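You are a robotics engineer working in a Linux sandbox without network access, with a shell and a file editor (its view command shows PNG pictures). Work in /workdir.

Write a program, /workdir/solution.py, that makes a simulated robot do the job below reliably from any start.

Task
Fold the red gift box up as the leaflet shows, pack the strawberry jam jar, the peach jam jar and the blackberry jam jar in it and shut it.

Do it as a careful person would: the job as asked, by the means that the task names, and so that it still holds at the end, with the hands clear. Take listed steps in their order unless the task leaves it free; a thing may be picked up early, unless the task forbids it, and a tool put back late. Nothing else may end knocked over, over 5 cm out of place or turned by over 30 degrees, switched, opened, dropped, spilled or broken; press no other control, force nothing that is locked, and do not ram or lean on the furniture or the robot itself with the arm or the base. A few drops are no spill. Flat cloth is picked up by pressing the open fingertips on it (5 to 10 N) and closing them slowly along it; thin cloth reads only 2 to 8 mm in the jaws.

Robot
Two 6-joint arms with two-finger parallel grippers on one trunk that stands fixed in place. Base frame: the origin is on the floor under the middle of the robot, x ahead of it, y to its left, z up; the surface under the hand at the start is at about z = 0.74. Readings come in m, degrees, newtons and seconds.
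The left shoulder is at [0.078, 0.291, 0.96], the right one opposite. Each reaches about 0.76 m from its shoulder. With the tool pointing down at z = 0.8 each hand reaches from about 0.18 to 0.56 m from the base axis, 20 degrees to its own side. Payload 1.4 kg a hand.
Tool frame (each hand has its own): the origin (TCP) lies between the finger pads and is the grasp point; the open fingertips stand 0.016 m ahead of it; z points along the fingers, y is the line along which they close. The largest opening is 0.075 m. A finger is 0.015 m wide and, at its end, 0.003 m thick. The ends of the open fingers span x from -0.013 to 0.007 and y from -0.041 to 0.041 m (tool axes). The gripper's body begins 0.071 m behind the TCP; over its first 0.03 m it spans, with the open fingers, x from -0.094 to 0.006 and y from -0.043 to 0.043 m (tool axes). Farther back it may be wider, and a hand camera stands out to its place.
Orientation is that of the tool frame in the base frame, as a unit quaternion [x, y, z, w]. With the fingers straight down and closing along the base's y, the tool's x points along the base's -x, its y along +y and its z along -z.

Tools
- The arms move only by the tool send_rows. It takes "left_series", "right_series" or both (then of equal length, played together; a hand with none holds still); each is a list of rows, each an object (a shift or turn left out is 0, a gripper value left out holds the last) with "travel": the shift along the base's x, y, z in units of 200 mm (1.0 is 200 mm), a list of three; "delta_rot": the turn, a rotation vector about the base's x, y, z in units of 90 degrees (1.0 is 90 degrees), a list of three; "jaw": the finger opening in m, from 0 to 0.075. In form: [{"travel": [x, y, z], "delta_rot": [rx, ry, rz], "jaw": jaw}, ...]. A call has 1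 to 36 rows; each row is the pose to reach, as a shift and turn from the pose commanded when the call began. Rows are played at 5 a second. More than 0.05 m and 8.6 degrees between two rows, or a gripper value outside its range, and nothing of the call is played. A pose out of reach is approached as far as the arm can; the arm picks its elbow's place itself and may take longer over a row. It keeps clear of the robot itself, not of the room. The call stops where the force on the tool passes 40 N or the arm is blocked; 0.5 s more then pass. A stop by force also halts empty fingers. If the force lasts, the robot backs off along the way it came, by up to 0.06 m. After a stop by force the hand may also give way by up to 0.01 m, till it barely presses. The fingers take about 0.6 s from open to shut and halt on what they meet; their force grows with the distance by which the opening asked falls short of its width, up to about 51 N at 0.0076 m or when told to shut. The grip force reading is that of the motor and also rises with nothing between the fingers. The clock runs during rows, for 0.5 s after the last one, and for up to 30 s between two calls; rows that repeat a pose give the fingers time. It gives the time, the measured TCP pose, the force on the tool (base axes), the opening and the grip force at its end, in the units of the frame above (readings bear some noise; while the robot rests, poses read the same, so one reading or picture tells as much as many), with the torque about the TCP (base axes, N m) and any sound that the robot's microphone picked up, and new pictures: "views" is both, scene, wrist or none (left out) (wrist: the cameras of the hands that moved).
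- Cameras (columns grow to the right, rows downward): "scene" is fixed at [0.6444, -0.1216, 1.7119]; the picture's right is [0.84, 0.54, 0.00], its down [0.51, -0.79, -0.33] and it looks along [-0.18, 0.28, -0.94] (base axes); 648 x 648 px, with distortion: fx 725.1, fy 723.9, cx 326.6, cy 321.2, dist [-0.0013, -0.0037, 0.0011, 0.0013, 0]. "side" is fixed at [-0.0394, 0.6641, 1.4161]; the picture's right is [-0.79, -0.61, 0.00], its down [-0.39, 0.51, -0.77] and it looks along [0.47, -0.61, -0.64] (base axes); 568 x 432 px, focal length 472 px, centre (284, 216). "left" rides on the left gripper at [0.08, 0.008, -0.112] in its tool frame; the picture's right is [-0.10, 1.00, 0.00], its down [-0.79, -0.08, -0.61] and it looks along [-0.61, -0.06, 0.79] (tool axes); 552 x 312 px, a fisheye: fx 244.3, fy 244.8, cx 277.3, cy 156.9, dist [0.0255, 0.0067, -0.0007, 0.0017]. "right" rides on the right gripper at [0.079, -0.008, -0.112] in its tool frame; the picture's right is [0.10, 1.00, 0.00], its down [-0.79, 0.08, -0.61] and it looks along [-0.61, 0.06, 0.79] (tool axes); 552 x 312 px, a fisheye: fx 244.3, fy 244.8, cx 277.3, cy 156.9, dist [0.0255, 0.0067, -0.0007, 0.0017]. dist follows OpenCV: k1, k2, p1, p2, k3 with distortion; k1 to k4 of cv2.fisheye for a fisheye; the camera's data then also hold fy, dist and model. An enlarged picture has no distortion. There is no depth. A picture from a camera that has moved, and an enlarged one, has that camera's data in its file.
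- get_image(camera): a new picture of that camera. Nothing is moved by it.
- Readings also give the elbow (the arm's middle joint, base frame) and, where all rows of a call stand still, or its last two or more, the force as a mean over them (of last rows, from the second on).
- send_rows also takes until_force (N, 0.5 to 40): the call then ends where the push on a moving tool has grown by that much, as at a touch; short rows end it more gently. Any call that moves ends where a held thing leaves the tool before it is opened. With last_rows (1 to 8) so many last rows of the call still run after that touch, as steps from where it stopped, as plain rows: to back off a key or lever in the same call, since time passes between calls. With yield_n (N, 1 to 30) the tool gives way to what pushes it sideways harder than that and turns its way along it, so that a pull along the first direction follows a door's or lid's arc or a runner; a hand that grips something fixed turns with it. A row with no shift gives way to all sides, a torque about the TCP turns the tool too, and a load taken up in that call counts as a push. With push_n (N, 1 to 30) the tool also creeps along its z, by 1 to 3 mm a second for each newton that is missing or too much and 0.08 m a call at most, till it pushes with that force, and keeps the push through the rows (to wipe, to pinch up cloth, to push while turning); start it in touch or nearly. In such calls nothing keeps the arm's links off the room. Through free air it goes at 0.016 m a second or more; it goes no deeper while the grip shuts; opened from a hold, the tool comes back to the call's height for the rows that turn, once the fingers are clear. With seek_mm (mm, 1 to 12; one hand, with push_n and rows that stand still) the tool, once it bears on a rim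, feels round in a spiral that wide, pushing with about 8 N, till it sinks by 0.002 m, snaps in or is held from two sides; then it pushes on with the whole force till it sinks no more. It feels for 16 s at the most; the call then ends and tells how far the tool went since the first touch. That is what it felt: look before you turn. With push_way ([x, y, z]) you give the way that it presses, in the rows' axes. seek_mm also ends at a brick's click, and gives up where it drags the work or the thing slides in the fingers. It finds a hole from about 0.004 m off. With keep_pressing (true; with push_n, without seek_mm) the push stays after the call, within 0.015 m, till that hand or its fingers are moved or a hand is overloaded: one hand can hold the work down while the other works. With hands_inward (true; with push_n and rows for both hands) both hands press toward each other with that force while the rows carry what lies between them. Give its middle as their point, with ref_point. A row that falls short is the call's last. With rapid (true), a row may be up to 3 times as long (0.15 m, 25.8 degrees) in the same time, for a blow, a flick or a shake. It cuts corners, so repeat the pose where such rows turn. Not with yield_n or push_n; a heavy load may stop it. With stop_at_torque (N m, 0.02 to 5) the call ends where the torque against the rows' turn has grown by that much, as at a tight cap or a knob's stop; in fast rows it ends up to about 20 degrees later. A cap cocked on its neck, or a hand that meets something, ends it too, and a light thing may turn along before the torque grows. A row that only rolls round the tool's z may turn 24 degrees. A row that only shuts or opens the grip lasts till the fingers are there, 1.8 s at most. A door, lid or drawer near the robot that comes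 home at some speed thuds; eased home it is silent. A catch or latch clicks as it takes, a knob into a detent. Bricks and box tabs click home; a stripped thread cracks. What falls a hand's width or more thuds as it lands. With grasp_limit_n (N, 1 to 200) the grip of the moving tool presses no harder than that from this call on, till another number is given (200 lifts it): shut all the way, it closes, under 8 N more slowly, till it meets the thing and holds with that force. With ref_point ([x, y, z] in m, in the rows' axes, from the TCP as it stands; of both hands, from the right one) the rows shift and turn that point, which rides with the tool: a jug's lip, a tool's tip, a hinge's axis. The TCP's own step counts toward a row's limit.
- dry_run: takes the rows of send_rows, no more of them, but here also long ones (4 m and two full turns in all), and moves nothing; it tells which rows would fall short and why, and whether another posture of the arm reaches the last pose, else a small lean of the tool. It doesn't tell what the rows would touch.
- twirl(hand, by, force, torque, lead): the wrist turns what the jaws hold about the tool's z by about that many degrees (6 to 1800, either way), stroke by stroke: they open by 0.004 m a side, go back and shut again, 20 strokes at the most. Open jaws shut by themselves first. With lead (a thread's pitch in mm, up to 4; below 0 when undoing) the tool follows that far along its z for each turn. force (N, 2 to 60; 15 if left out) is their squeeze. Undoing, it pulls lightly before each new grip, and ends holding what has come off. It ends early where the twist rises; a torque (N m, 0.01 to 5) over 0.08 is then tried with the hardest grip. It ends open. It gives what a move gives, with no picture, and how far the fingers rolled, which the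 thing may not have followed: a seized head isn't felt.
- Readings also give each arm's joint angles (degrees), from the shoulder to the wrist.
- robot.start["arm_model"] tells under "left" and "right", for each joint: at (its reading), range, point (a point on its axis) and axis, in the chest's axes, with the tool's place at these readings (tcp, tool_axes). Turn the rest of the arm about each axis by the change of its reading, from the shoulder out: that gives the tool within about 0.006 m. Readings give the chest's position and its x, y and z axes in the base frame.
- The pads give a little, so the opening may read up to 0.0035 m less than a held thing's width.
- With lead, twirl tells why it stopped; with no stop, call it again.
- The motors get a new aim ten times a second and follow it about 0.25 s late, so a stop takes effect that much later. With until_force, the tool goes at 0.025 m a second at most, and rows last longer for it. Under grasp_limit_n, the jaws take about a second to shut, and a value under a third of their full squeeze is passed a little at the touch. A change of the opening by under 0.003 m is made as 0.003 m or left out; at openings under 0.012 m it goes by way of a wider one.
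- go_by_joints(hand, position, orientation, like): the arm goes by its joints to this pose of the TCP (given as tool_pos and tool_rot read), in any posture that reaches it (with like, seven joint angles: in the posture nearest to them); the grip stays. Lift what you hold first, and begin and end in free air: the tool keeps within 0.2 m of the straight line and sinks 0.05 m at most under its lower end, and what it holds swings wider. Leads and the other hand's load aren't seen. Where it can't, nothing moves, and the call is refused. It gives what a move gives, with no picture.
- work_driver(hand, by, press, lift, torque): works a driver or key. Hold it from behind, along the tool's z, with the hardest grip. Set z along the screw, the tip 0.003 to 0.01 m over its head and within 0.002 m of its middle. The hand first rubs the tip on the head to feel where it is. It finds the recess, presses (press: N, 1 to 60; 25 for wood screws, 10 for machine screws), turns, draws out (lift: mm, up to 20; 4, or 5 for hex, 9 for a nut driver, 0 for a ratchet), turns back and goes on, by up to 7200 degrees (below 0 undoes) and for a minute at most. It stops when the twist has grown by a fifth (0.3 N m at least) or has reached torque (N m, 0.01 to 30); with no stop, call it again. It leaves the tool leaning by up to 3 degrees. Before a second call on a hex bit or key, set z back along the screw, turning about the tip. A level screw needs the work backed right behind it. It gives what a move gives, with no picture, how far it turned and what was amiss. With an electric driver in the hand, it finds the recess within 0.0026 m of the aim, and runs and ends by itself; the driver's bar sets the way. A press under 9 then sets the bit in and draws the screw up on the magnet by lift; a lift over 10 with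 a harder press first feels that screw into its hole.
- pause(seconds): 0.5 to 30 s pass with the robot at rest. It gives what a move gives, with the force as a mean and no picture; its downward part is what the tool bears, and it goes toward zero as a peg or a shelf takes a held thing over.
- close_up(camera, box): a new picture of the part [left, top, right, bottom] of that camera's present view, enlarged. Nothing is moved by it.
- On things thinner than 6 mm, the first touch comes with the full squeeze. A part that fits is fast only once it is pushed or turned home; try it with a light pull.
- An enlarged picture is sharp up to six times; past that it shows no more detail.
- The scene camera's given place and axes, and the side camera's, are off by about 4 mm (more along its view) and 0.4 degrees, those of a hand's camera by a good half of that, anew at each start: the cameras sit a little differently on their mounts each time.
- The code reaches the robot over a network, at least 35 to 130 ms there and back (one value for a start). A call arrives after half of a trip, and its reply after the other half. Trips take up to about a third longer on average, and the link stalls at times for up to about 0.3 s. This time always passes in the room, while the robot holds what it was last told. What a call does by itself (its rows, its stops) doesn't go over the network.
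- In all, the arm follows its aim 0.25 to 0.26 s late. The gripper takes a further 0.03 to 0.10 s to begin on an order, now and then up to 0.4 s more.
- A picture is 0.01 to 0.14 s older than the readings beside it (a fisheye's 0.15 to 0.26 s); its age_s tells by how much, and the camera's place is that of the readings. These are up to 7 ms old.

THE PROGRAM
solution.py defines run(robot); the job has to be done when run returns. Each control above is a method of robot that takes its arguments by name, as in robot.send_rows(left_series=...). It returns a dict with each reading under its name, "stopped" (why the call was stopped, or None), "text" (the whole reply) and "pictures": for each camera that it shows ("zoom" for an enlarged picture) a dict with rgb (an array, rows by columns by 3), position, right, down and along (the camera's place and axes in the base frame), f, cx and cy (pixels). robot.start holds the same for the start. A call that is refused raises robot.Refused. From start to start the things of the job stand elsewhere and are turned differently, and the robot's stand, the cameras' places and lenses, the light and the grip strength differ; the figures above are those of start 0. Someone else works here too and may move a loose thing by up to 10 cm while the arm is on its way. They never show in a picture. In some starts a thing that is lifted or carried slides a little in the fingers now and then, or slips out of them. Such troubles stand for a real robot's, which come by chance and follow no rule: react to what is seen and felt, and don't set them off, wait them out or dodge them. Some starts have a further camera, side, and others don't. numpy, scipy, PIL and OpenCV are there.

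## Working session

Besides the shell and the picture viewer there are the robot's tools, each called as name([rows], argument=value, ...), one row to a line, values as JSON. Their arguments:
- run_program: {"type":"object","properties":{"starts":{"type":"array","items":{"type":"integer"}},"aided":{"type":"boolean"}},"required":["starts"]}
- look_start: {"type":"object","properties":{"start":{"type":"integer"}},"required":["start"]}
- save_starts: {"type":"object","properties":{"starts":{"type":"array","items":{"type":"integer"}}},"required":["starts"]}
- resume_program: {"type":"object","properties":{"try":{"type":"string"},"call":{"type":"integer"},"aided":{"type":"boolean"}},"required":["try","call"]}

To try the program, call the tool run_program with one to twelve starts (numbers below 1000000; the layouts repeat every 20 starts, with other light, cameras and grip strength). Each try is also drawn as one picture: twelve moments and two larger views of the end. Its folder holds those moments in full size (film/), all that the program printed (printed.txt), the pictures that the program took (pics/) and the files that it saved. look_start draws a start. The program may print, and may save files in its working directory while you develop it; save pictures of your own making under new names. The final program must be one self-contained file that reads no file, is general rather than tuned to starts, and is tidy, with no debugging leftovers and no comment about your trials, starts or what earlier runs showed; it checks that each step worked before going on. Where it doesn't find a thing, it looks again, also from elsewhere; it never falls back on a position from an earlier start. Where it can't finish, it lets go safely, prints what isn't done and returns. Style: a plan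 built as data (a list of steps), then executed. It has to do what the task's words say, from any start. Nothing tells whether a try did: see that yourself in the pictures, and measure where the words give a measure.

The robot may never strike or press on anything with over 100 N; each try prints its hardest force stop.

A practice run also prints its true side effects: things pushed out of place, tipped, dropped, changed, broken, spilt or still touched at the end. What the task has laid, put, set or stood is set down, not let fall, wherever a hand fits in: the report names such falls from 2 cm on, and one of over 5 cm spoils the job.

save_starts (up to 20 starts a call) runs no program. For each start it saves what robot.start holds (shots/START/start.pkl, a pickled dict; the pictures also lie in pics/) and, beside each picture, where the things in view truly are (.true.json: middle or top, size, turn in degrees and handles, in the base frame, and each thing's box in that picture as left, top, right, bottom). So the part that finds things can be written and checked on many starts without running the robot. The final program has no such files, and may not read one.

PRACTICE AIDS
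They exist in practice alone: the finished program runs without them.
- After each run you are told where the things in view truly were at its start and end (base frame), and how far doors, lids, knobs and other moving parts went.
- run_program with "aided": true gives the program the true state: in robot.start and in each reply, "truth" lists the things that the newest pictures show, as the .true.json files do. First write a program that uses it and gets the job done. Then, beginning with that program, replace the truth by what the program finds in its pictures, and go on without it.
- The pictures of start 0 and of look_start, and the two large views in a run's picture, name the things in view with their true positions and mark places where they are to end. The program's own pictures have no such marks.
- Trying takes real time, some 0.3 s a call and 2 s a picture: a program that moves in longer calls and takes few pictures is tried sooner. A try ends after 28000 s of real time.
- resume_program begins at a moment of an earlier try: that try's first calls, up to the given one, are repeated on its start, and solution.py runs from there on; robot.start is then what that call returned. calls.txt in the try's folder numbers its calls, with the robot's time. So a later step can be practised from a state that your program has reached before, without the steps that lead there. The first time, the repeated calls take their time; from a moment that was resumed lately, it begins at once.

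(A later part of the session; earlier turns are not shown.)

```bash
cd /workdir; cat src/j_sides.py src/k_pack.py
```

```text
# ---------------------------------------------------------------- the side walls

def side_axes(e, tilt, sweep):
    """Tool axes for work on a side wall: tilted outward, and reaching in from the front by sweep."""
    return rot(e * Y, tilt) @ lean(Y, sweep, -Y)


def outward(e, angle):
    """The direction that rises by an angle from pointing out of the box's end."""
    return np.array([e * cos(angle), 0, sin(angle)])


def scoop(e, outer, fold, tilt, lap, off=0):
    """The outer finger under the inner wall's free edge, lapping it by lap."""
    top = np.interp(fold, [20, 55], [0, 10])
    crease, along, normal = face('inner' + END[e], side_folds(e, outer, top, fold - top))
    R, up = side_axes(e, tilt, 15), outward(e, 90 - tilt)
    tip = crease + 58 * along - CARD / 2 * normal - lap * (up if up @ normal > 0 else along)
    return at(tip + off * outward(e, -tilt) - 12 * Y, R, fingertip(R, e * X, 60), jaw=60)


def deep_pinch(e, outer, slope, gap, beyond=0.5, off=0, down=0):
    """The fingers astride the inner wall and the wall's top, their ends at the outer wall's top crease."""
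    crease, along, _ = face('outer' + END[e], {'outer' + END[e]: outer})
    R = side_axes(e, 90 - slope, 23)
    tip = crease + 58.5 * along + beyond * outward(e, slope) + (CARD / 2 + off) * outward(e, slope - 90)
    return at(tip - 12 * Y, R, fingertip(R, e * X, max(gap, CARD), 6), -down * Z, gap)


def prop(e, outer, tilt, gap, lap, sweep=35, inward=0, down=0, jaw=None):
    """The outer fingertip on the outer wall, lap below its top."""
    crease, along, normal = face('outer' + END[e], {'outer' + END[e]: outer})
    R, up = side_axes(e, tilt, sweep), outward(e, 90 - tilt)
    tip = crease + 59 * along - CARD / 2 * normal - lap * (up if up @ normal > 0 else along)
    return at(tip - 9 * Y, R, fingertip(R, e * X, gap, 6), inward * normal - down * Z, gap if jaw is None else jaw)


def on_side(e, down=0, rock=0):
    """The rolled side wall in the fingers, which may be rocked inward."""
    return prop(e, 90 + rock, -rock, 9, 36, down=down, jaw=0)


def side_folds(e, outer, top, inner):
    return {'outer' + END[e]: outer, 'top' + END[e]: top, 'inner' + END[e]: inner}


def rising(e, outer):
    """The open hand that pushes the outer wall up, with the inner wall between its fingers."""
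    tilt, push = (np.interp(outer, [22, 30, 40, 55, 70, 80], values)
                  for values in ([23, 28, 38, 50, 58, 62], [0, 0, 0.5, 1, 2, 2.5]))
    return prop(e, outer, tilt, OPEN, 10, 25, push)


def before_roll(e, outer):
    aim = rising(e, max(outer - 3 * (outer > 25), 16))
    return Aim(shift(7 * outward(e, 23 - max(outer, 23))) @ aim.T @ shift(0, 0, 2), FREE, OPEN)


def crease_top(job, e):
    """Lift the side flap and crease it where the wall's top begins, so that it will roll over there."""
    def under_edge():
        outer = job.angles.get('outer' + END[e], 0)
        return scoop(e, outer, slope_of('inner' + END[e], job.angles) - outer - 4, 32, 16, off=5)
    hand = HAND_AT[e]
    clamp_front(job, -e)
    job.approach(hand, backed(under_edge(), 50))
    job.move(hand, [backed(under_edge(), 20)])
    job.rig.settle(hand)
    job.move(hand, [under_edge()], speed=8, rest=0)
    lifting = [scoop(e, outer, np.interp(outer, [0, 6], [32, 55]), 32, np.interp(outer, [0, 15], [17, 22]))
               for outer in (0, 3, 6, 15, 25, 40, 55, 70) if outer >= job.angles.get('outer' + END[e], 0)]
    job.angles.update(side_folds(e, 21, 50, 18))
    job.move(hand, lifting, speed=10)
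    job.move(hand, [scoop(e, 45, 35, 35, 30), deep_pinch(e, 42, 50, 60, 21, 3), deep_pinch(e, 42, 50, 60, off=2),
                    deep_pinch(e, 42, 48, 8, off=1)], speed=8)
    job.rig.settle(hand, 2)
    job.move(hand, [deep_pinch(e, 42, 46, 0)], rest=0)
    job.pinch(hand, 200)
    job.move(hand, [deep_pinch(e, outer, slope, 0, down=down) for outer, slope, down in
                    ((33, 65, 0.5), (20, 82, 1), (8, 95, 1.5), (2, 101, 1.5), (0, 105, 1.5))], speed=6, spin=4)
    job.move(hand, [deep_pinch(e, 30, 92, 0), prop(e, 28, 5, 30, 3, 23)], speed=8)
    job.move(hand, [backed(prop(e, 28, 5, 30, 3, 23), 85)], rest=0)


def roll_side(job, e):
    """Raise the outer wall and roll the inner one over the ears; keep hold of both."""
    hand, outer = HAND_AT[e], 'outer' + END[e]
    job.approach(hand, raised(backed(before_roll(e, job.angles[outer]), 45), 35))
    start, unrolled = before_roll(e, job.angles[outer]), prop(e, 52, 10, OPEN, 8)
    job.holds[hand] = Hold('side', [prop(e, 85, 5, 40, 25), unrolled, backed(unrolled, 70)], side_folds(e, 52, 53, 60))
    job.move(hand, [backed(start, 40), start], speed=12, rest=0)
    job.move(hand, [rising(e, angle) for angle in (22, 30, 40, 55, 70, 80, 88) if angle > job.angles[outer] - 8], speed=8)
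    for tilt, gap, lap, sweep, inward, down in ((60, 46, 15, 28, 2.5, 2), (25, 46, 18, 35, 1.5, 2), (10, 43, 20, 37, 1, 1.5),
                                                (0, 30, 28, 36, 0, 1), (0, 20, 33, 35, 0, 0)):
        job.move(hand, [prop(e, 89, tilt, gap, lap, sweep, inward, down)], speed=4, rest=1)
        tip = apply(job.tool(hand), fingertip(side_axes(e, 0, 0), e * X, gap, 6))
        expect(job.arms[hand].gap < gap + 5 and tip[2] < 59, 'the inner wall does not roll over')


def squeeze_side(job, e):
    """Squeeze the inner wall flat against the ears; rock it to and fro while its tab catches on the base."""
    hand = HAND_AT[e]
    for _ in range(4):
        job.move(hand, [on_side(e, rock=7)], speed=4, grasp_limit_n=200)
        if job.arms[hand].gap < 10.5:
            break
        job.move(hand, [on_side(e)], speed=4)


def lock_side(job, e, clicks):
    """Draw the inner wall down in a light grip until its tab clicks into the slot; keep hold of it."""
    hand = HAND_AT[e]
    for (grip, down), rock in product(((7, 11), (4, 13), (10, 15), (6, 15)), (7, 0)):
        if rock and job.rig.clicks == clicks:
            squeeze_side(job, e)
            job.pinch(hand, grip, 6, 14)
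        if job.rig.clicks == clicks:
            job.move(hand, [on_side(e, down, rock)], speed=4, rest=4)
    expect(job.rig.clicks > clicks, 'the tab did not click')
    job.holds[hand] = Hold('side')
    note_locked(job, e)
    job.rig.grip(hand, 0, 38, rows=3)
    job.move(hand, [on_side(e, 8)], speed=4, rest=0)


def note_locked(job, e):
    folds = {**side_folds(e, 90, 84, 96), 'front': 89, 'back': 89, 'front ear' + END[e]: 90, 'back ear' + END[e]: 90}
    job.angles.update(folds)
    job.locked |= set(folds)


def is_locked(job, e):
    """Whether a side wall has clicked, or is seen to stay rolled in with no hand on it."""
    outer = 'outer' + END[e]
    if HAND_AT[e] not in job.holds and min(job.seen.get(outer, 0), job.angles[outer]) > 82:
        note_locked(job, e)
    return outer in job.locked


def on_lid_edge(e, back, lid, gap=0, pull=0, down=0):
    """The fingers astride a flat wing, their ends on the lid; they do not follow a lid that leans far back."""
    T, askew = frames({'back': back, 'lid': lid})['lid'], max(76 - back - lid, 0) * (gap > 0)
    R = rot(X, back + lid + askew - 90) @ lean(-e * X, 65, e * X)
    return at(apply(T, (e * 62, 144, CARD / 2 - askew / 3)), R, TIP - 6 * X, T[:3, :3] @ [0, -down, pull], gap + askew)


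def lid_hold(job, e):
    """The hold on the lid, which is left where the lid will stay by itself."""
    back = 89 if job.locked else 74
    way_out = [on_lid_edge(e, back, 0), on_lid_edge(e, back, 0, 40)]
    return Hold('lid', [*way_out, backed(way_out[-1], 92)], {'back': back, 'lid': 0})


def hold_lid(job, e):
    """Pinch the lid from one side, stand it and the back wall upright, and hold the box down by it."""
    def astride(gap=44):
        return on_lid_edge(e, job.angles['back'], job.angles['lid'], gap)
    hand = HAND_AT[e]
    stand_by(job, -e)
    job.approach(hand, backed(astride(), 80))
    job.holds[hand] = lid_hold(job, e)
    job.move(hand, [backed(astride(), 72), astride()], speed=12, rest=0)
    back = max(job.angles['back'], 76 - job.angles['lid'])
    job.angles['back'] = back
    job.move(hand, [astride(14)], speed=7)
    job.pinch(hand, 30)
    lid, pull = (0, 0) if job.locked else (2, 1.5)
    job.move(hand, [on_lid_edge(e, back + t * (90 - back), lid, 0, t * pull, 6) for t in (0.2, 0.4, 0.6, 0.8, 1)], speed=6)
    job.angles.update(back=88, lid=2 * lid)


def build_side(job, e):
    """Roll a side wall in and lock it.  The first locks only while the back wall is held upright."""
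    other, first, clicks = HAND_AT[-e], not job.locked, job.rig.clicks
    if first:
        hold_lid(job, -e)
    elif job.holding(other) != 'side':
        clamp_front(job, -e)
    roll_side(job, e)
    lock_side(job, e, clicks)
    if first:
        job.holds[other] = lid_hold(job, -e)


# ---------------------------------------------------------------- the jars

Taken = namedtuple('Taken', 'name tilt grasp')
SLOTS = {'strawberry': 46, 'peach': 0, 'blackberry': -46}
JAR_WEIGHT = np.array([0, 0, 1.0, 0, 0, 0])
JAR_GRIP = np.array([-6, 0, 8.0])       # the point of the tool that goes 5 mm under the middle of a jar's lid


def on_jar(top, toward, tilt, jaw, roll=0):
    return at(top - 5 * Z, rot(toward, roll) @ lean(toward, tilt, -toward), JAR_GRIP, jaw=jaw)


def into_box(x, y, tilt, jaw=None):
    """The way down to a place in the box.  The hand leans to the front, so as to pass under the tuck flap."""
    return [on_jar(np.array([x, side, CARD + JAR_HEIGHT + up]), -X, tilt, jaw, -7)
            for side, up in ((-40, 80), (-10, 70), (-8, 38), (y - 3, 18), (y, 0))]


def is_packed(job, name):
    """Whether a jar stands about in its slot, clear of where the wings and the tuck flap will go."""
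    if name not in job.packed:
        return False
    x, y, _ = job.packed[name]
    return abs(x - SLOTS[name]) < 14 and abs(x) < 55.5 and -16 < y < 20


def is_taken(job, name):
    return is_packed(job, name) or bool(job.jar) and job.jar.name == name and job.arms['right'].gap > 30


def way_to_jar(job, name, top):
    """The tilt, and the aims down to a jar, that leave the right hand most room both there and in the box."""
    def way(azimuth, tilt, roll):
        return [raised(on_jar(top, heading(azimuth), tilt, 58, roll), up) for up in (55, 8, 0)]

    def worth(azimuth, tilt, roll):
        room = min(job.ease('right', [raised(aim, 9) for aim in way(azimuth, tilt, roll)[:2]]), setting[tilt], 14)
        return room - 0.1 * abs(tilt - 20) - 0.02 * abs(azimuth - 50) - 0.5 * abs(roll)
    slot, (x, y, _) = SLOTS[name], apply(inv(job.B), top)
    setting = {tilt: job.ease('right', [placed(job.B, aim) for aim in into_box(slot, 0, tilt)[::4]])
               for tilt in range(15, 36 if slot == 0 else 31, 5)}
    if abs(x) < 82 and abs(y) < 45:
        tilt = 30 if x < -20 else 20
        return tilt, [placed(job.B, aim) for aim in into_box(x, np.clip(y, -6, 4), tilt, 54)]
    choice = max(product(range(-60, 151, 15), setting, (0, 10)), key=lambda choice: worth(*choice))
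    return choice[1], way(*choice)


def take_jar(job, name):
    """Go to where a jar was seen, look again from there, take it by its lid and lift it."""
    hand = 'right'
    arm, job.jar = job.arms[hand], None
    arm.cargo = arm.cargo[:0]
    job.let_go(hand)
    for _ in range(4):
        if name not in job.packed and name not in job.room.jars:
            job.look_for_jar(name)
        top = job.forget_jar(name)
        tilt, way = way_to_jar(job, name, top)
        job.note_jar(name, top)
        job.travel(hand, way[0])
        job.forget_jar(name)
        seen = find_lid(job.view(hand), name, top, 120)
        if seen is not None:
            job.note_jar(name, seen)
            if norm(seen - top) < 9:
                break
    else:
        raise Trouble(f'the {name} jam jar does not stay put')
    way = [placed(shift(0.7 * (seen - top)), aim) for aim in way]
    job.rig.move(hand, way[1:], speed=12)
    job.rig.settle(hand)
    job.forget_jar(name)
    job.pinch(hand, 30, 36, 45)
    job.jar = Taken(name, tilt, way[-1]._replace(jaw=None))
    arm.cargo = apply(inv(arm.now), [seen + JAR_WIDTH / 2 * heading(a) - JAR_HEIGHT * Z for a in range(0, 360, 30)])
    job.rig.move(hand, [Aim(aim.T, JAR_WEIGHT) for aim in way[-2::-1]], speed=15, rest=0)


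def drop_off(job, way):
    """Let go of a jar that stands, and go back the way that led down."""
    arm, job.jar = job.arms['right'], None
    arm.cargo = arm.cargo[:0]
    job.rig.grip('right', 47.5)
    job.rig.move('right', [raised(Aim(arm.now), 16), *way[-3::-1]], speed=14)


def set_jar(job, name):
    """Stand the jar that is in the fingers in its slot, and see that it is there."""
    hand, tilt = 'right', job.jar.tilt
    x = max(min([SLOTS[name], *(top[0] - 45 for top in job.packed.values() if top[0] > SLOTS[name])]), -49)
    way = into_box(x, 0, tilt)
    job.park('left')
    job.approach(hand, way[0])
    aside = [Aim(aim.T, JAR_WEIGHT) for aim in into_box(x - 4 * bool(job.packed), 0, tilt)]
    job.move(hand, aside[:3], speed=12)
    expect(job.arms[hand].gap > 30, f'the {name} jam jar slipped out of the fingers')
    job.move(hand, [aside[3], placed(shift(0, 0, 6), aside[4]), raised(way[4], 1)], speed=6)
    drop_off(job, [placed(job.B, aim) for aim in way])
    job.look()
    view = job.view(hand)
    for other in {name, *job.packed}:
        top = find_lid(view, other, apply(job.B, (0, 0, CARD + JAR_HEIGHT)), 75)
        if top is not None:
            job.note_jar(other, top)
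    expect(name in job.packed, f'the {name} jam jar is not seen in the box')


def put_back(job):
    """Stand a jar that is still in the fingers where it was taken from."""
    if job.jar and job.arms['right'].gap > 30:
        way = [raised(job.jar.grasp, up) for up in (60, 8, -3)]
        job.travel('right', way[0])
        job.rig.move('right', way[1:], speed=8)
        drop_off(job, way)


# ---------------------------------------------------------------- the lid

EDGES = {-1: Pinch('tuck', -72, 30, lean(X, 58, -X)), 1: Pinch('tuck', 74, 24, lean(-X, 90, X))}


def lid_shape(lid, tuck):
    return {'back': 90, 'lid': lid, 'tuck': tuck}


def hold_tuck(job, e):
    """Pinch the tuck flap from one side, and hold the lid steady and the box down by it."""
    hand = HAND_AT[e]
    if job.holding(hand) != 'tuck':
        EDGES[e].take(job, hand)
        job.move(hand, [EDGES[e].aim(job.angles, 6)], grasp_limit_n=200)


def on_wing(e, angles, wing, gap, push=0, reach=33):
    """The front fingertip on a wing's outside, reach from its crease; the other finger is behind the lid."""
    T = frames({**angles, 'wing' + END[e]: wing})['wing' + END[e]]
    R = rot(X, slope_of('lid', angles) - 90) @ lean(-e * X, 60, e * X)
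    point = fingertip(R, -Y, gap + np.interp(wing, [40, 140], [7, 0]), -6)
    return at(apply(T, (e * (79.4 + reach), 156.4, 0)), R, point, push * T[:3, 2], gap)


def before_wing(e, angles):
    start = angles.get('wing' + END[e], 0)
    return on_wing(e, angles, start - 20, 46) if start > 20 else placed(shift(0, 15, 0), on_wing(e, angles, 0, 46))


def fold_wing(job, e):
    """Sweep a wing right over, so that it springs back square, while the other hand holds the lid."""
    hand, name = HAND_AT[e], 'wing' + END[e]
    hold_tuck(job, -e)
    job.approach(hand, backed(before_wing(e, job.angles), 45))
    job.move(hand, [before_wing(e, job.angles)], rest=0)
    start, job.angles[name] = job.angles.get(name, 0), 93
    job.move(hand, [on_wing(e, job.angles, wing, np.interp(wing, [90, 120, 160], [46, 36, 17]),
                            np.interp(wing, [0, 60, 100, 130], [0, 2, 2, 0]))
                    for wing in range(0, 161, 20) if wing > start - 20], speed=7)
    way_out = [on_wing(e, job.angles, wing, gap) for wing, gap in ((160, 20), (130, 38), (100, 48), (70, 48))]
    job.holds[hand] = Hold('wing', [*way_out, backed(way_out[-1], 50)])
    job.move(hand, [on_wing(e, job.angles, 172, 7)._replace(jaw=0)], speed=9, rest=3, grasp_limit_n=12)
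    job.let_go(hand)


def lid_axes(roll):
    return rot(X, roll) @ lean(X, 35, -X)


def wedged(lid, tuck, roll, down=0, back=0, slack=0, reach=38):
    """The front fingertip on the tuck flap's outside, reach from its crease, and the back one on the lid's."""
    F, R = frames(lid_shape(lid, tuck)), lid_axes(roll)
    spot, normal = apply(F['tuck'], (0, 194.6 + reach, 0)), F['lid'][:3, 2]
    gap = (apply(F['lid'], (0, 194.6, 0)) - spot) @ normal / (rot(X, roll) @ Y @ normal) + slack
    return at(spot, R, fingertip(R, -Y, gap, 6), back * Y - down * Z, gap)


def on_lid(lid, roll, gap, down=0, reach=36):
    """The back fingertip on the lid, reach from its end."""
    R = lid_axes(roll)
    spot = apply(frames(lid_shape(lid, 0))['lid'], (0, 194.6 - reach, 0))
    return at(spot, R, fingertip(R, Y, gap, 6), -down * Z, gap)


def bend_tuck(job):
    """Turn the tuck flap square by its edge; keep hold of it."""
    hand, edge, end = 'right', EDGES[1], np.array([10, 98])
    hold_tuck(job, 1)
    start = np.array([job.angles['lid'], job.angles['tuck']])
    job.angles.update(lid_shape(*end))
    free = edge.aim(job.angles, off=-5, jaw=14)
    job.holds[hand] = Hold('tuck', [free, backed(free, 45)], {'tuck': 50})
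    job.move(hand, [edge.aim(lid_shape(*shape), 5) for shape in np.linspace(start, end, 12)], spin=4)
    expect(job.arms[hand].gap > 1.2, 'the tuck flap slipped out of the fingers')


def shut_lid(job):
    """Take lid and tuck flap as a wedge, swing them down until the flap is behind the front wall, and press home."""
    def over(**how):
        return wedged(job.angles['lid'], job.angles['tuck'], -12, **how)
    hand = 'left'
    bend_tuck(job)
    job.approach(hand, raised(backed(over(slack=22), 20), 25))
    job.holds[hand] = Hold('nothing')
    job.move(hand, [raised(over(slack=22), 8)], speed=10)
    job.rig.settle(hand)
    job.move(hand, [over(slack=22, down=2), over(down=5)], speed=5)
    job.let_go('right')
    job.move(hand, [wedged(16, 110, -10, 6.5), wedged(24, 121, -4, 7), wedged(32, 129, 3, 7, 0.5)], speed=4, spin=3)
    job.move(hand, [wedged(44, 129, 15, 5.5, 1), wedged(55, 129, 27, 5, 1.2), wedged(62, 122, 26, 5, 1.2, reach=36)], speed=4, spin=3)
    job.move(hand, [on_lid(70, 12, 50, 5), on_lid(78, 0, 56, 7)], speed=4, spin=3)
    job.move(hand, [on_lid(89, -8, 56, 10), on_lid(89, -18, 56, 8), on_lid(89, -18, 28, 8)], speed=4, spin=3, rest=0)
    press_home(job)


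def press_home(job):
    """Press on the lid's front edge, lift the hand, and see from the box's end whether the lid stays shut."""
    hand = 'left'
    job.angles.update(lid_shape(90, 89))
    job.seen.update(lid=55, tuck=50)
    job.holds[hand] = Hold('nothing', [on_lid(90, 0, 28), raised(on_lid(90, 0, 28), 90)])
    job.move(hand, [on_lid(90, 0, 28, 8), on_lid(90, 3, 28, 14)], speed=4, rest=4)
    stand_by(job, -1)
    job.look()


def press_lid(job):
    """Press a lid whose flap is in but that stands ajar."""
    job.approach('left', raised(on_lid(job.angles['lid'], -10, 28), 50))
    job.move('left', [on_lid(job.angles['lid'], -10, 28), on_lid(89, -5, 28, 9)], speed=6, rest=0)
    press_home(job)


def is_tucked(job):
    return job.angles['lid'] > 60 and job.angles['lid'] + job.angles['tuck'] > 158


def is_shut(job):
    return job.angles['lid'] > 84


def clear_hands(job):
    for hand in HANDS:
        job.let_go(hand)
    for hand in HANDS:
        job.park(hand)
```

```bash
cd /workdir; cat src/y_plan.py; cat dev/aid.py; cat dev/mk.sh dev/from.sh dev/ed.py dev/pre.py dev/st.py dev/dry3.py; ls dev
```

```text
# ---------------------------------------------------------------- the plan

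def uses(hand, *aims):
    return [(hand, aim) for aim in aims]


def crease_uses(panel):
    gap = CREASES[panel][1]
    return uses('left', on_crease(panel, -3, 60, gap), on_crease(panel, -3, 4, gap), on_crease(panel, 55, 6, gap))


def pinch_uses(pinch, shapes):
    return uses('left', pinch.over({pinch.panel: 20}), pinch.astride({pinch.panel: 20}), *map(pinch.aim, shapes))


def end_uses(e):
    """The poses of the hand that folds the ears and creases the flap at one end, and of the one that holds."""
    ears = [on_ear(e, wall, angle) for wall in ('front', 'back') for angle in (0, 50, 90, 130, 175)]
    return uses(HAND_AT[-e], CLAMPS[-e].aim({'front': 90}), CLAMPS[-e].over({'front': 80})) + uses(
        HAND_AT[e], *ears, on_ear(e, 'back', 0, 60), scoop(e, 0, 20, 32, 16, 5), backed(scoop(e, 0, 20, 32, 16, 5), 50),
        scoop(e, 70, 55, 32, 22), deep_pinch(e, 42, 50, 60), deep_pinch(e, 0, 105, 0))


def roll_uses(e):
    start = before_roll(e, 22)
    return uses(HAND_AT[e], raised(backed(start, 45), 35), start, rising(e, 88), on_side(e, rock=7))


WALLS_UP = {'front': 85, 'back': 80, 'tuck': 20}
BUILT = {**lid_shape(0, 15), 'front': 90, **{name + end: 90 for name in ('front ear', 'back ear', 'outer', 'top', 'inner') for end in 'LR'}}

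FOR_FRONT = Station(np.array([375, 220, -5]), FLAT, crease_uses('front') + pinch_uses(
    FRONT_PINCH, [{'front': angle} for angle in (90, 120, 146)]))
FOR_BACK = Station(np.array([385, 160, -24]), {'front': 83}, crease_uses('tuck') + uses(
    'right', on_base(6), on_base(75)) + pinch_uses(TUCK_PINCH, map(back_shape, (30, 65, 100, 125, 150))))
FOR_FLAPS = Station(np.array([375, 225, -90]), WALLS_UP, crease_uses('innerL') + crease_uses('innerR') + uses(
    'left', TUCK_PINCH.aim(WALLS_UP)) + end_uses(1))
FOR_SIDES = Station(np.array([383, 202, -89]), {**WALLS_UP, 'outerR': 22, 'topR': 46, 'innerR': 17},
                    end_uses(-1) + roll_uses(-1) + roll_uses(1) + uses(
    'right', backed(on_lid_edge(1, 56, 2, 44), 80), on_lid_edge(1, 56, 2, 44), on_lid_edge(1, 74, 2),
    on_lid_edge(1, 90, 2)))
FOR_JARS = Station(np.array([385, 100, -90]), BUILT, uses('right', on_side(1), *(
    aim for x in SLOTS.values() for aim in into_box(x, 0, 20 if x > 20 else 30)[::4])))
FOR_LID = Station(np.array([420, 130, -80]), BUILT, [
    (HAND_AT[e], aim) for e in END for aim in (
        backed(before_wing(e, BUILT), 45), on_wing(e, BUILT, 90, 46), on_wing(e, BUILT, 172, 8),
        EDGES[e].over(BUILT), EDGES[e].aim(BUILT))] + uses(
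    'right', EDGES[1].aim(lid_shape(10, 98)), backed(EDGES[1].aim(lid_shape(10, 98)), 45)) + uses(
    'left', raised(wedged(10, 98, -12), 40), wedged(60, 125, 30), on_lid(89, -18, 56)))

# A step is finished when its check says so (without one: when it has run to its end) and its folds are at least so far.
Step = namedtuple('Step', 'what action arguments folds check', defaults=((), {}, None))
SIDES = {-1: 'left', 1: 'right'}


def at_station(station):
    return Step('move the box to where the hands can work on it', bring, (station,), check=is_brought)


def lifting(what, panel):
    return Step(f'lift the {what} off the table', lift_flap, (panel,), check=is_lifted)


def end_steps(e):
    return [*(Step(f'fold the {SIDES[e]} {wall} ear in', fold_ear, (e, wall), {f'{wall} ear{END[e]}': 76})
              for wall in ('back', 'front')),
            Step(f'crease the {SIDES[e]} side flap', crease_top, (e,), {'outer' + END[e]: 8})]


def jar_steps(name):
    return [Step(f'take the {name} jam jar', take_jar, (name,), check=is_taken),
            Step(f'stand the {name} jam jar in the box', set_jar, (name,), check=is_packed)]


# The plan, in stages.  Within a stage, a step that has come undone is done again.
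PLAN = [
    [Step('find the blank and the jars', survey),
     *(Step(f'calibrate the {hand} arm', calibrate, (hand,)) for hand in HANDS[::-1])],
    [at_station(FOR_FRONT), lifting('front wall', 'front'), Step('fold the front wall up', raise_front, (), {'front': 55})],
    [at_station(FOR_BACK), lifting('tuck flap', 'tuck'), Step('fold the back wall up', raise_back, (), {'back': 50})],
    [at_station(FOR_FLAPS), *(lifting(f'{SIDES[e]} side flap', 'inner' + END[e]) for e in (1, -1)), *end_steps(1)],
    [at_station(FOR_SIDES), *end_steps(-1)],
    [at_station(FOR_SIDES), *(Step(f'roll the {SIDES[e]} side wall in and lock it', build_side, (e,), check=is_locked) for e in END)],
    [at_station(FOR_JARS), *(step for name in SLOTS for step in jar_steps(name))],
    [at_station(FOR_LID), *(Step(f'fold the {SIDES[e]} lid wing', fold_wing, (e,), {'wing' + END[e]: 84}) for e in (1, -1))],
    [Step('tuck the lid in', shut_lid, check=is_tucked), Step('press the lid home', press_lid, check=is_shut)],
    [Step('take the hands away', clear_hands)],
]
TRIES = 5


def is_finished(job, step):
    ran = step.check(job, *step.arguments) if step.check else step.what in job.done
    return ran and all(job.angles.get(name, 0) >= least for name, least in step.folds.items())


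def perform(job, step):
    job.done.discard(step.what)
    try:
        step.action(job, *step.arguments)
        if step.folds and job.working not in job.holds:
            job.look()
        job.done.add(step.what)
    except (Trouble, job.robot.Refused) as trouble:
        print(f'Could not {step.what}: {trouble}.')
        job.recover()


def work_through(job, stage):
    """Do the first unfinished step of a stage until none is left; gives the steps that could not be done."""
    def unfinished():
        return [k for k, step in enumerate(stage) if not is_finished(job, step)]
    tries = Counter()
    job.so_far_so_good = lambda: all(k >= left[0] for k in unfinished())
    while (left := unfinished()) and tries[left[0]] < TRIES:
        tries[left[0]] += 1
        perform(job, stage[left[0]])
    return [stage[k] for k in left]


def give_up(job, steps):
    with suppress(Trouble):
        put_back(job)
    job.recover()
    for hand in HANDS:
        with suppress(Trouble):
            job.park(hand)
    print('Not done:', '; '.join(dict.fromkeys(step.what for step in steps)) + '.')


def run(robot):
    job = Job(robot)
    for number, stage in enumerate(PLAN):
        if left := work_through(job, stage):
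            return give_up(job, left + [step for later in PLAN[number + 1:] for step in later])
    print('The box is folded, packed and shut.')
# ---- development harness: truth instead of pictures, a log of every call, saved states for resuming
import pickle, os, sys, inspect
TN={'front wall':'front','back wall':'back','lid':'lid','tuck flap':'tuck'}
for e,w in (('L','left'),('R','right')):
    TN.update({f'{w} front ear':'front ear'+e,f'{w} back ear':'back ear'+e,f'{w} lid wing':'wing'+e,f'{w} outer wall':'outer'+e,f'{w} wall top':'top'+e,f'{w} inner wall':'inner'+e})
class Spy:
    def __init__(s,robot):
        s.r=robot; s.start=robot.start; s.Refused=robot.Refused; s.n=0; s.ang={}; s.B=None; s.jars={}; s.z=(0,0); s.clock=0; s.job=None; s.log=open('log.txt','w'); s.shown={}; s.k=0; s.step=0; s.D=None; s.fresh={}; s.see(robot.start)
    def see(s,r):
        s.clock=r.get('clock',s.clock)
        for t in r.get('truth',[]):
            n=t['name']
            if n=='red gift box': s.B0=on_table(t['centre'][0]*1e3,t['centre'][1]*1e3,t['yaw']); s.B=None if s.D is None else s.D@s.B0; s.z=(t['centre'][2]*1e3-741,t['tilt'])
            elif n[13:] in TN: s.ang[TN[n[13:]]]=t['now']; s.fresh[TN[n[13:]]]=s.n
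            elif 'jam' in n and s.D is not None: s.jars[n.split()[0]]=(apply(s.D,np.array(t['centre'])*1e3+JAR_HEIGHT/2*Z),t['tilt'])
    def __getattr__(s,name):
        f=getattr(s.r,name)
        def call(**k):
            r=f(**k); s.n+=1; s.see(r); s.last=r
            odd={x:r[x] for x in r if not x.startswith(('left_','right_','chest','arm_m')) and x not in ('text','clock','pictures','truth','stops so far') and 'joints allow' not in x and r[x]}
            if odd: s.say('   !!',str(odd)[:230])
            return r
        return call
    def say(s,*a): print(*a,file=s.log,flush=True)
    def report(s,hands):
        if any(f.function=='calibrate' for f in inspect.stack(0)): return
        job=s.job; st=[f for f in inspect.stack(0)[2:] if f.function not in ('move','play','<module>','run','main','_run_code','_run_module_as_main','swing','grip','perform','_perform','work_through','go')]
        name='/'.join(f.function for f in st[:2][::-1]); i=lambda v:','.join('%.0f'%x for x in v); out=[f'{s.n} {s.clock:.0f}s {name}']
        B=s.B if s.B is not None else job.B
        if B is not None and job.B is not None:
            for h in hands:
                a=job.arms[h]; out.append(f"{h[0]}({i(apply(inv(B)@a.now,TIP))}) e({i(B[:3,:3].T@(apply(a.now,TIP)-apply(a.aim,TIP)))}) g{a.gap:.1f}"+(f" S{s.last[h+'_grasp_force']:.0f}" if a.gap>a.row.jaw+2 else '')+(f" r({i(B[:3,:3].T@w)})" if abs(w:=turn_of(a.now[:3,:3]@a.aim[:3,:3].T)).max()>2.5 else ''))
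            for k,v in s.ang.items():
                if abs(v-s.shown.get(k,0))>0.9: out.append(f'{k.replace(" ","")}={v:.0f}'); s.shown[k]=v
            d=np.r_[place_of(inv(job.B)@B),s.z]
            if abs(d).max()>1.6: out.append('box '+i(d))
            for k,(p,t) in s.jars.items():
                if norm(p-s.shown.get(k,p))>1.5: out.append(f'{k[:5]}({i(apply(inv(B),p))})t{t}')
                if k not in s.shown or norm(p-s.shown[k])>1.5: s.shown[k]=p
        s.say(*out)
def spy_on(job):
    spy=job.robot; spy.job=job
_play=Rig.play
def play(self,plans,*a,**k):
    try: return _play(self,plans,*a,**k)
    finally: self.robot.report(list(plans))
Rig.play=play
SAVE=True
_Job=Job.__init__
def job_init(s,robot): _Job(s,robot); getattr(robot,"r",robot).job=s
Job.__init__=job_init
_Fit=Fit.__init__
def fit_init(self,views,place,angles,doubts,former): self.given=(place,dict(angles),doubts,former); _Fit(self,views,place,angles,doubts,former); Fit.last=self
Fit.__init__=fit_init
_look=Job.look
def look(job):
    spy=job.robot; n=spy.n
    try: _look(job)
    finally:
        F=Fit.last
        if spy.D is None and job.B is not None: spy.D=job.B@inv(spy.B0); spy.B=job.B
        if spy.B is not None:
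            e=place_of(inv(spy.B)@F.B); bad={k:v-spy.ang.get(k,0) for k,v in F.angles.items() if spy.fresh.get(k,0)>n and abs(v-spy.ang.get(k,0))>(12 if k[:3] in ('top','inn') and 'top'+k[-1] in F.angles else 6)}
            odd=bad or abs(e).max()>3 or F.share<.64 or spy.n-n>2
            if odd: spy.say('   LOOK',spy.n,e.round(1),'%.2f'%F.share,*[f'{k}:{spy.ang.get(k,0):.0f}{v:+.0f}' for k,v in bad.items()],'calls',spy.n-n)
            if SAVE and (odd or len(job.angles)>2): pickle.dump(dict(views=[({**v.picture,'rgb':cv2.imencode('.jpg',v.picture['rgb'],[cv2.IMWRITE_JPEG_QUALITY,97,cv2.IMWRITE_JPEG_SAMPLING_FACTOR,cv2.IMWRITE_JPEG_SAMPLING_FACTOR_444])[1]},v.T) for v in F.views],guess=F.given,masks=[np.packbits(v.evidence!=0) for v in F.views],B=spy.B,ang=dict(spy.ang),fresh=[k for k in spy.ang if spy.fresh.get(k,0)>n],jars=dict(spy.jars),step=spy.step),open('look%03d.pkl'%spy.n,'wb'))
Job.look=look
_find_lid=find_lid
def find_lid(view,name,around,reach):
    p=_find_lid(view,name,around,reach); spy=SPY[0]
    if name in spy.jars: spy.say('   LID',name,reach,view.picture.get('model'),None if p is None else (p-spy.jars[name][0]).round(1))
    return p
SPY=[None]; STOP=[]
class Halt(BaseException): pass
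_perform=perform
def perform(job,step):
    spy=job.robot; spy.job=job; SPY[0]=spy; spy.step=[k for k,st in enumerate(PLAN) if any(step is x for x in st)][0]
    if any(w in step.what if isinstance(w,str) else w==spy.step for w in STOP): raise Halt
    spy.say('##',spy.step,step.what,job.B is not None and place_of(job.B).round())
    def action(*a):
        try: step.action(*a)
        except Trouble as t:
            import traceback; where='/'.join(f'{f.name}' for f in traceback.extract_tb(t.__traceback__)[1:]); spy.say('TROUBLE',t,where); snap(job,'trouble'); raise
    _perform(job,step._replace(action=action))
    if not is_finished(job,step): spy.say('UNFINISHED',{k:round(v) for k,v in job.angles.items()})
    if spy.step>0 or 'left' in step.what: mark(job)
def go(job,first=0):
    try:
        for k in range(first,len(PLAN)):
            if left:=work_through(job,PLAN[k]): job.robot.say('GIVE UP'); return give_up(job,left[:1])
        job.robot.say('FINISHED'); print('finished')
    except Halt: pass
    finally: snap(job,'end',half=130)
def snap(job,name,camera='scene',half=190):
    spy=job.robot; spy.k+=1; v=View(spy.get_image(camera=camera)['pictures'][camera]); rgb=v.picture['rgb']
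    if half and job.B is not None:
        u=v.project(apply(job.B,[[0,20,50]]))[0]; w=half*v.picture['f']/norm(v.T[:3,3]-job.B[:3,3]); size=np.array(rgb.shape[1::-1])-1
        rgb=spy.close_up(camera=camera,box=[int(x) for x in (*np.clip(u-w,0,size),*np.clip(u+w,0,size))])['pictures']['zoom']['rgb']
    cv2.imwrite(f'p{spy.n:03d}_{name}_{camera}.png',rgb[...,::-1])
def key(r): return '/workdir/dev/state/n%.1f_%.0f.pkl'%(r['clock'],sum(r['left_joint angles'])+sum(r['right_joint angles']))
def pack(x):
    if isinstance(x,tuple) and hasattr(x,'_fields'): return ('NT',type(x).__name__,[pack(v) for v in x])
    if isinstance(x,dict): return {k:pack(v) for k,v in x.items()}
    return [pack(v) for v in x] if isinstance(x,list) else x
def unpack(x):
    if isinstance(x,tuple) and len(x)==3 and isinstance(x[0],str) and x[0]=='NT': return globals()[x[1]](*list(map(unpack,x[2]))[:len(globals()[x[1]]._fields)])
    if isinstance(x,dict): return {k:unpack(v) for k,v in x.items()}
    return [unpack(v) for v in x] if isinstance(x,list) else x
def mark(job,name=''):
    spy=job.robot; r=spy.pause(seconds=0.5)
    arms={h:{**a.__dict__,'chain':a.chain.__dict__} for h,a in job.arms.items()}
    d=dict(job={k:v for k,v in job.__dict__.items() if k not in ('robot','rig','room','arms','so_far_so_good')},room=job.room.__dict__,arms=arms,rig={k:v for k,v in job.rig.__dict__.items() if k not in ('robot','arms')},spy={k:getattr(spy,k) for k in 'n ang B B0 D jars shown step'.split()})
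    pickle.dump(pack(d),open(key(r),'wb')); spy.say('MARK',name,spy.n,r['clock'])
def restore(robot,file=None):
    spy=Spy(robot); d=unpack(pickle.load(open(file or key(robot.start),'rb'))); spy.__dict__.update(d['spy'])
    spy.start=pickle.load(open('/workdir/shots/10/start.pkl','rb')); job=Job(spy); job.__dict__.update(d['job']); job.room.__dict__.update(d['room']); job.rig.__dict__.update(d['rig'])
    for h,a in job.arms.items():
        x=d['arms'][h]; a.chain.__dict__.update(x.pop('chain')); a.__dict__.update(x); a.__dict__.setdefault('squeeze',0)
    spy.job=job; SPY[0]=spy; job.so_far_so_good=lambda:True; return job
cd /workdir; cat src/[a-y]_*.py dev/aid.py dev/$1.py > solution.py
# usage: from.sh ["STOP list"]  -> builds a solution that resumes where the mark was made
cd /workdir; cat > dev/x4.py <<F
STOP[:]=[$1]
def run(robot):
    job=restore(robot); go(job,job.robot.step)
F
sh dev/mk.sh x4
def sub(f,a,b,n=1):
    f='/workdir/src/'+f+'.py'; s=open(f).read(); assert a in s,(f,a); open(f,'w').write(s.replace(a,b) if n==0 else s.replace(a,b,n))
def between(f,a,b,new):
    f='/workdir/src/'+f+'.py'; s=open(f).read(); i=s.index(a); j=s.index(b,i) if b else len(s); open(f,'w').write(s[:i]+new+s[j:])
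import pickle,glob,time,sys,json,os
exec(''.join(open(f).read() for f in sorted(glob.glob('/workdir/src/[a-y]_*.py')))); exec(open('/workdir/dev/looks.py').read())
np.set_printoptions(precision=1,suppress=True,linewidth=200)
def things(k,cam='scene'): return {t['name']:t for f in glob.glob(f'/workdir/shots/{k}/pics/*{cam}.true.json') for t in json.load(open(f))['things']}
# offline: job=state(clock) restores a marked state
exec(open('/workdir/dev/pre.py').read())
_src=open('/workdir/dev/aid.py').read(); exec(_src[_src.index('def pack('):_src.index('def mark(')])
def state(clock):
    f=sorted(glob.glob('/workdir/dev/state/n%s*pkl'%clock),key=os.path.getmtime)[-1]; d=unpack(pickle.load(open(f,'rb')))
    class R: start=pickle.load(open('/workdir/shots/10/start.pkl','rb')); Refused=KeyboardInterrupt
    job=Job(R); job.__dict__.update(d['job']); job.room.__dict__.update(d['room']); job.rig.__dict__.update(d['rig']); job.truth=d['spy']
    for h,a in job.arms.items():
        x=d['arms'][h]; a.chain.__dict__.update(x.pop('chain')); a.__dict__.update(x)
    return job
# offline dry run on an ideal robot.  usage: [S=start] dry3.py [state clock]
import sys,os,glob,time
os.chdir('/tmp'); exec(open('/workdir/solution.py').read())
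N=os.environ.get('S','10'); L=pickle.load(open(f'/workdir/runs/066_start{N}/log.pkl','rb')); st=L['start']
import json; st['truth']=[t for f in glob.glob(f'/workdir/shots/{N}/pics/*.true.json') for t in json.load(open(f))['things'] if 'now' not in t]
if len(sys.argv)>1:
    F=sorted(glob.glob('/workdir/dev/state/n%s*pkl'%sys.argv[1]),key=os.path.getmtime)[-1]; key=lambda r:F if r is st else '/tmp/dry.pkl'
else: key=lambda r:'/tmp/dry.pkl'
class Rb:
    start=st; Refused=KeyboardInterrupt; t=0.
    def send_rows(s,**k):
        s.t+=0.6+0.2*len(k.get('left_series') or k['right_series']); return dict(st,stopped=None,clock=s.t,truth=[],text='')
    def get_image(s,camera): return dict(pictures={**st['pictures'],**L['scene']['pictures']})
    def close_up(s,**k): return dict(pictures=L['zoom']['pictures'] if s.t<9 and not hasattr(s,'z') else dict(zoom=L['scene']['pictures']['scene']))
    def go_by_joints(s,**k): return dict(st,clock=s.t,truth=[])
    def pause(s,**k): return dict(st,clock=s.t,truth=[])
Arm.read=lambda s,r:None if hasattr(s,'q') else s.__dict__.update(q=np.array(r[s.side+'_joint angles'],float)[JOINTS],gap=75,squeeze=np.nan)
snap=lambda *a,**k:None; _expect=expect; expect=lambda f,t:None if 'fingers' in t or 'roll over' in t else _expect(f,t)
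W={}; PLAN[0][1:]=[]; real_look=Job.look; Job.look=lambda job:real_look(job) if job.B is None else None
real_jar=Job.look_for_jar
def jar(job,name): rb.z=1; return real_jar(job,name)
Job.look_for_jar=jar; lid0=find_lid; find_lid=lambda v,n,a,r:a if r==120 else apply(rb.job.B,[SLOTS[n],0,38]) if r==75 else lid0(v,n,a,r)
def play(self,plans,*a,**k):
    job=self.robot.job
    name='/'.join(f.function for f in [f for f in inspect.stack(0)[1:] if f.function not in ('move','play','<module>','run','main','swing','grip','perform','action')][:2][::-1]); name=str(self.robot.step)+name
    for h,rows in plans.items():
        sp=Space(job,h); arm=job.arms[h]; w=W.setdefault((name,h[0]),{})
        for row in rows[::2]:
            H,Lk=arm.body(row.q,max(row.jaw,40*('jar' in name))); d=dict(joint=arm.chain.margin(row.q),trunk=job.from_trunk(h,row.q,row.jaw),room=min(job.room.clearance(H).min(),job.room.clearance(Lk).min()-42),arms=min(t.query(P)[0].min()-a-b for t,a in zip([o[0] for o in sp.obstacles],(0,42)) for P,b in ((H,0),(Lk,42)))-20)
            for x,v in d.items(): w[x]=min(w.get(x,999),round(v))
    r=_play(self,plans,*a,**k)
    for h in plans: a=job.arms[h]; a.q=a.row.q; a.gap=max(a.row.jaw,40 if self.robot.step==6 and h=='right' else 2.5) if a.row.jaw or 'lift_flap' not in name else 58
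    self.clicks+=1; self.robot.last=st; return r
Rig.play=play; rb=Rb(); t0=time.process_time()
try: run(rb)
finally:
    for k,w in W.items():
        bad={x:v for x,v in w.items() if v<2}
        if bad: print(*k,bad,end='; ')
    print(); T=open('log.txt').read().split('\n'); print(*[b.split()[1]+b[b.index('['):].strip().replace(' ','') for a,b in zip([l for l in T if l[:2]=='##'],[l for l in T if l[:2]=='##'][1:]) if 'move the box' in a and '[' in b])
    print('sim %.0f s, cpu %.0f s'%(rb.t,time.process_time()-t0))
aid.py
aid_old.py
an
arm.py
box.py
c1.py
c_box_old.py
cal10.pkl
conv.py
d_vision_old.py
dist.py
dry.py
dry2.py
dry3.py
e1.py
e10.py
e11.py
e12.py
e13.py
e14.py
e15.py
e16.py
e17.py
e18.py
e19.py
e2.py
e20.py
e21.py
e22.py
e23.py
e24.py
e25.py
e26.py
e27.py
e28.py
e29.py
e3.py
e30.py
e31.py
e32.py
e33.py
e4.py
e5.py
e6.py
e7.py
e8.py
e9.py
ease.py
ed.py
from.sh
head.py
lib.py
log.sh
looks.py
mk.sh
mock.py
mock2.py
mont.py
old2
ortho.png
pre.py
prim.py
push.py
st.py
state
t_cal.py
t_cal2.py
t_cal3.py
t_cal4.py
t_find.py
t_fing.py
t_fing2.py
t_fing3.py
t_look.py
t_room.py
x1.py
x2.py
x3.py
x4.py
x5.py
x6.py
```

```bash
cd /workdir; cat dev/t_room.py; cat dev/looks.py; cat dev/x2.py dev/x6.py; ls runs/089_start26 | head -30; ls runs/089_start26/pics | head -20; ls runs | tail -30
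```

```text
import pickle,glob,time,sys,json
exec(''.join(open(f).read() for f in sorted(glob.glob('/workdir/src/[a-f]_*.py'))))
ims=[]
for d in sorted(glob.glob('/workdir/runs/066_start*')):
    n=int(d.split('start')[1]); log=pickle.load(open(d+'/log.pkl','rb')); v=View(log['scene']['pictures']['scene'])
    place=fit_box([v],search_box(v,FLAT),FLAT,{})[0]; B=on_table(*place)
    th={t['name']:t for f in glob.glob(f'/workdir/shots/{n}/pics/*.true.json') for t in json.load(open(f))['things']}
    jars=[np.array(t['centre'])*1000 for k,t in th.items() if 'jam' in k]
    known=cv2.dilate(v.draw(frames(FLAT,B)),np.ones((7,7)))
    for h,s in (('left',1),('right',-1)):
        a=Arm(log['start'],h); q=a.chain.posture(pose(lean(X,0,(-0.6,-s*0.8)),(230,s*540,980)))
        for P,r in zip(a.body(q,75),(25,65)):
            for u,dist in zip(v.project(P),norm(P-v.T[:3,3],axis=1)): cv2.circle(known,tuple(int(c) for c in np.clip(u,-999,1999)),int(r*v.picture['f']/dist),1,-1)
    R=Room(); R.survey(v,known,jars)
    im=v.from_above(v.rgb,R.XS,R.YS,TABLE); im[R.taken&R.low]+=[0,0,120]; im[R.taken&~R.low]+=[0,120,120]; im[R.XS==R.edge]=255
    ims.append(im[::-1,::-1,::-1].clip(0,255).astype('u1')); print(n,R.edge,len(jars),end='; ')
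cv2.imwrite('/tmp/m.png',cv2.resize(np.vstack([np.hstack(ims[i:i+3]) for i in (0,3,6,9)]),None,fx=1.4,fy=1.4))
# saved looks: load(), outline(), sheet()
import glob,os,pickle
def load(f):
    d=pickle.load(open(f,'rb')); d['V']=[View({**p,'rgb':cv2.imdecode(p['rgb'],1)},T) for p,T in d['views']]; d['name']=f.split('runs/')[-1].replace('_start','s').replace('/look',':')[:-4]; return d
def outline(view,B,ang,img=None,color=(0,255,0),names=None):
    img=view.picture['rgb'].copy() if img is None else img
    for n,T in frames(ang,B).items():
        if names is None or n in names: cv2.polylines(img,[np.clip(view.project(apply(T,polyline([*PANELS[n].outline,PANELS[n].outline[0]],8)))*8,-2e4,2e4).astype('i4')],False,color,1,cv2.LINE_AA,3)
    return img
def ev(view): return np.stack([(view.evidence>0)*255,(view.evidence<0)*200,(view.evidence==0)*120],-1).astype('u1')
def sheet(imgs,file,h=330,cols=4):
    imgs=[cv2.resize(i,(int(i.shape[1]*h/i.shape[0]),h),interpolation=cv2.INTER_AREA) for i in imgs]; rows=[np.hstack(imgs[k:k+cols]) for k in range(0,len(imgs),cols)]; w=max(r.shape[1] for r in rows)
    cv2.imwrite(file,np.vstack([np.pad(r,((0,0),(0,w-r.shape[1]),(0,0))) for r in rows])[...,::-1])
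def pic(f):
    j=json.load(open(f+'.json')); j['rgb']=cv2.imread(f+'.png')[...,::-1].copy(); return j
def marks(view,F,reach=2):
    img=view.picture['rgb'].copy(); panels,ends,normals=view.borders(frames(F.angles,F.B))
    if len(ends):
        seen,found,vis=view.find_borders(ends,normals,round(reach*(1.7 if view.picture.get('model')=='fisheye' else 1))); u=view.project(ends.mean(1)); m=abs(((u-seen)*normals).sum(1))
        for p,f,v,x in zip(u,found,vis,m): cv2.circle(img,tuple(int(c) for c in p.round()),2,(0,255,0) if f and x<1 else (255,255,0) if f else (0,0,255) if v else (255,255,255),-1)
    return img
def run(robot):
    go(Job(Spy(robot)))
_move=Job.move
def move(job,hand,aims,**k):
    r=_move(job,hand,aims,**k); who=inspect.stack(0)[1].function
    if who=='shut_lid': snap(job,'lid','right',0)
    return r
Job.move=move
def run(robot):
    job=restore(robot); go(job,job.robot.step); snap(job,'fin',half=130); job.robot.pause(seconds=20); snap(job,'fin',half=130); job.robot.say(job.robot.ang)
calls.txt
film
film.png
log.txt
look173.pkl
look199.pkl
look203.pkl
look222.pkl
look226.pkl
look243.pkl
look249.pkl
look255.pkl
look261.pkl
look267.pkl
look273.pkl
look276.pkl
p247_trouble_scene.png
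p253_trouble_scene.png
p259_trouble_scene.png
p265_trouble_scene.png
p271_trouble_scene.png
p280_end_scene.png
pics
printed.txt
solution.py
000_left.json
000_left.png
000_right.json
000_right.png
000_scene.json
000_scene.png
000_side.json
000_side.png
002_scene.json
002_scene.png
003_zoom.json
003_zoom.png
004_zoom.json
004_zoom.png
005_scene.json
005_scene.png
006_zoom.json
006_zoom.png
007_scene.json
007_scene.png
081_start10
082_start10
083_start10
083_start16
083_start17
083_start7
084_start0
084_start10
084_start11
084_start13
084_start16
084_start17
084_start2
084_start7
085_start13
086_start13
087_start13
088_start13
089_start21
089_start23
089_start24
089_start25
089_start26
089_start28
089_start29
089_start32
089_start34
089_start35
089_start38
089_start39
```

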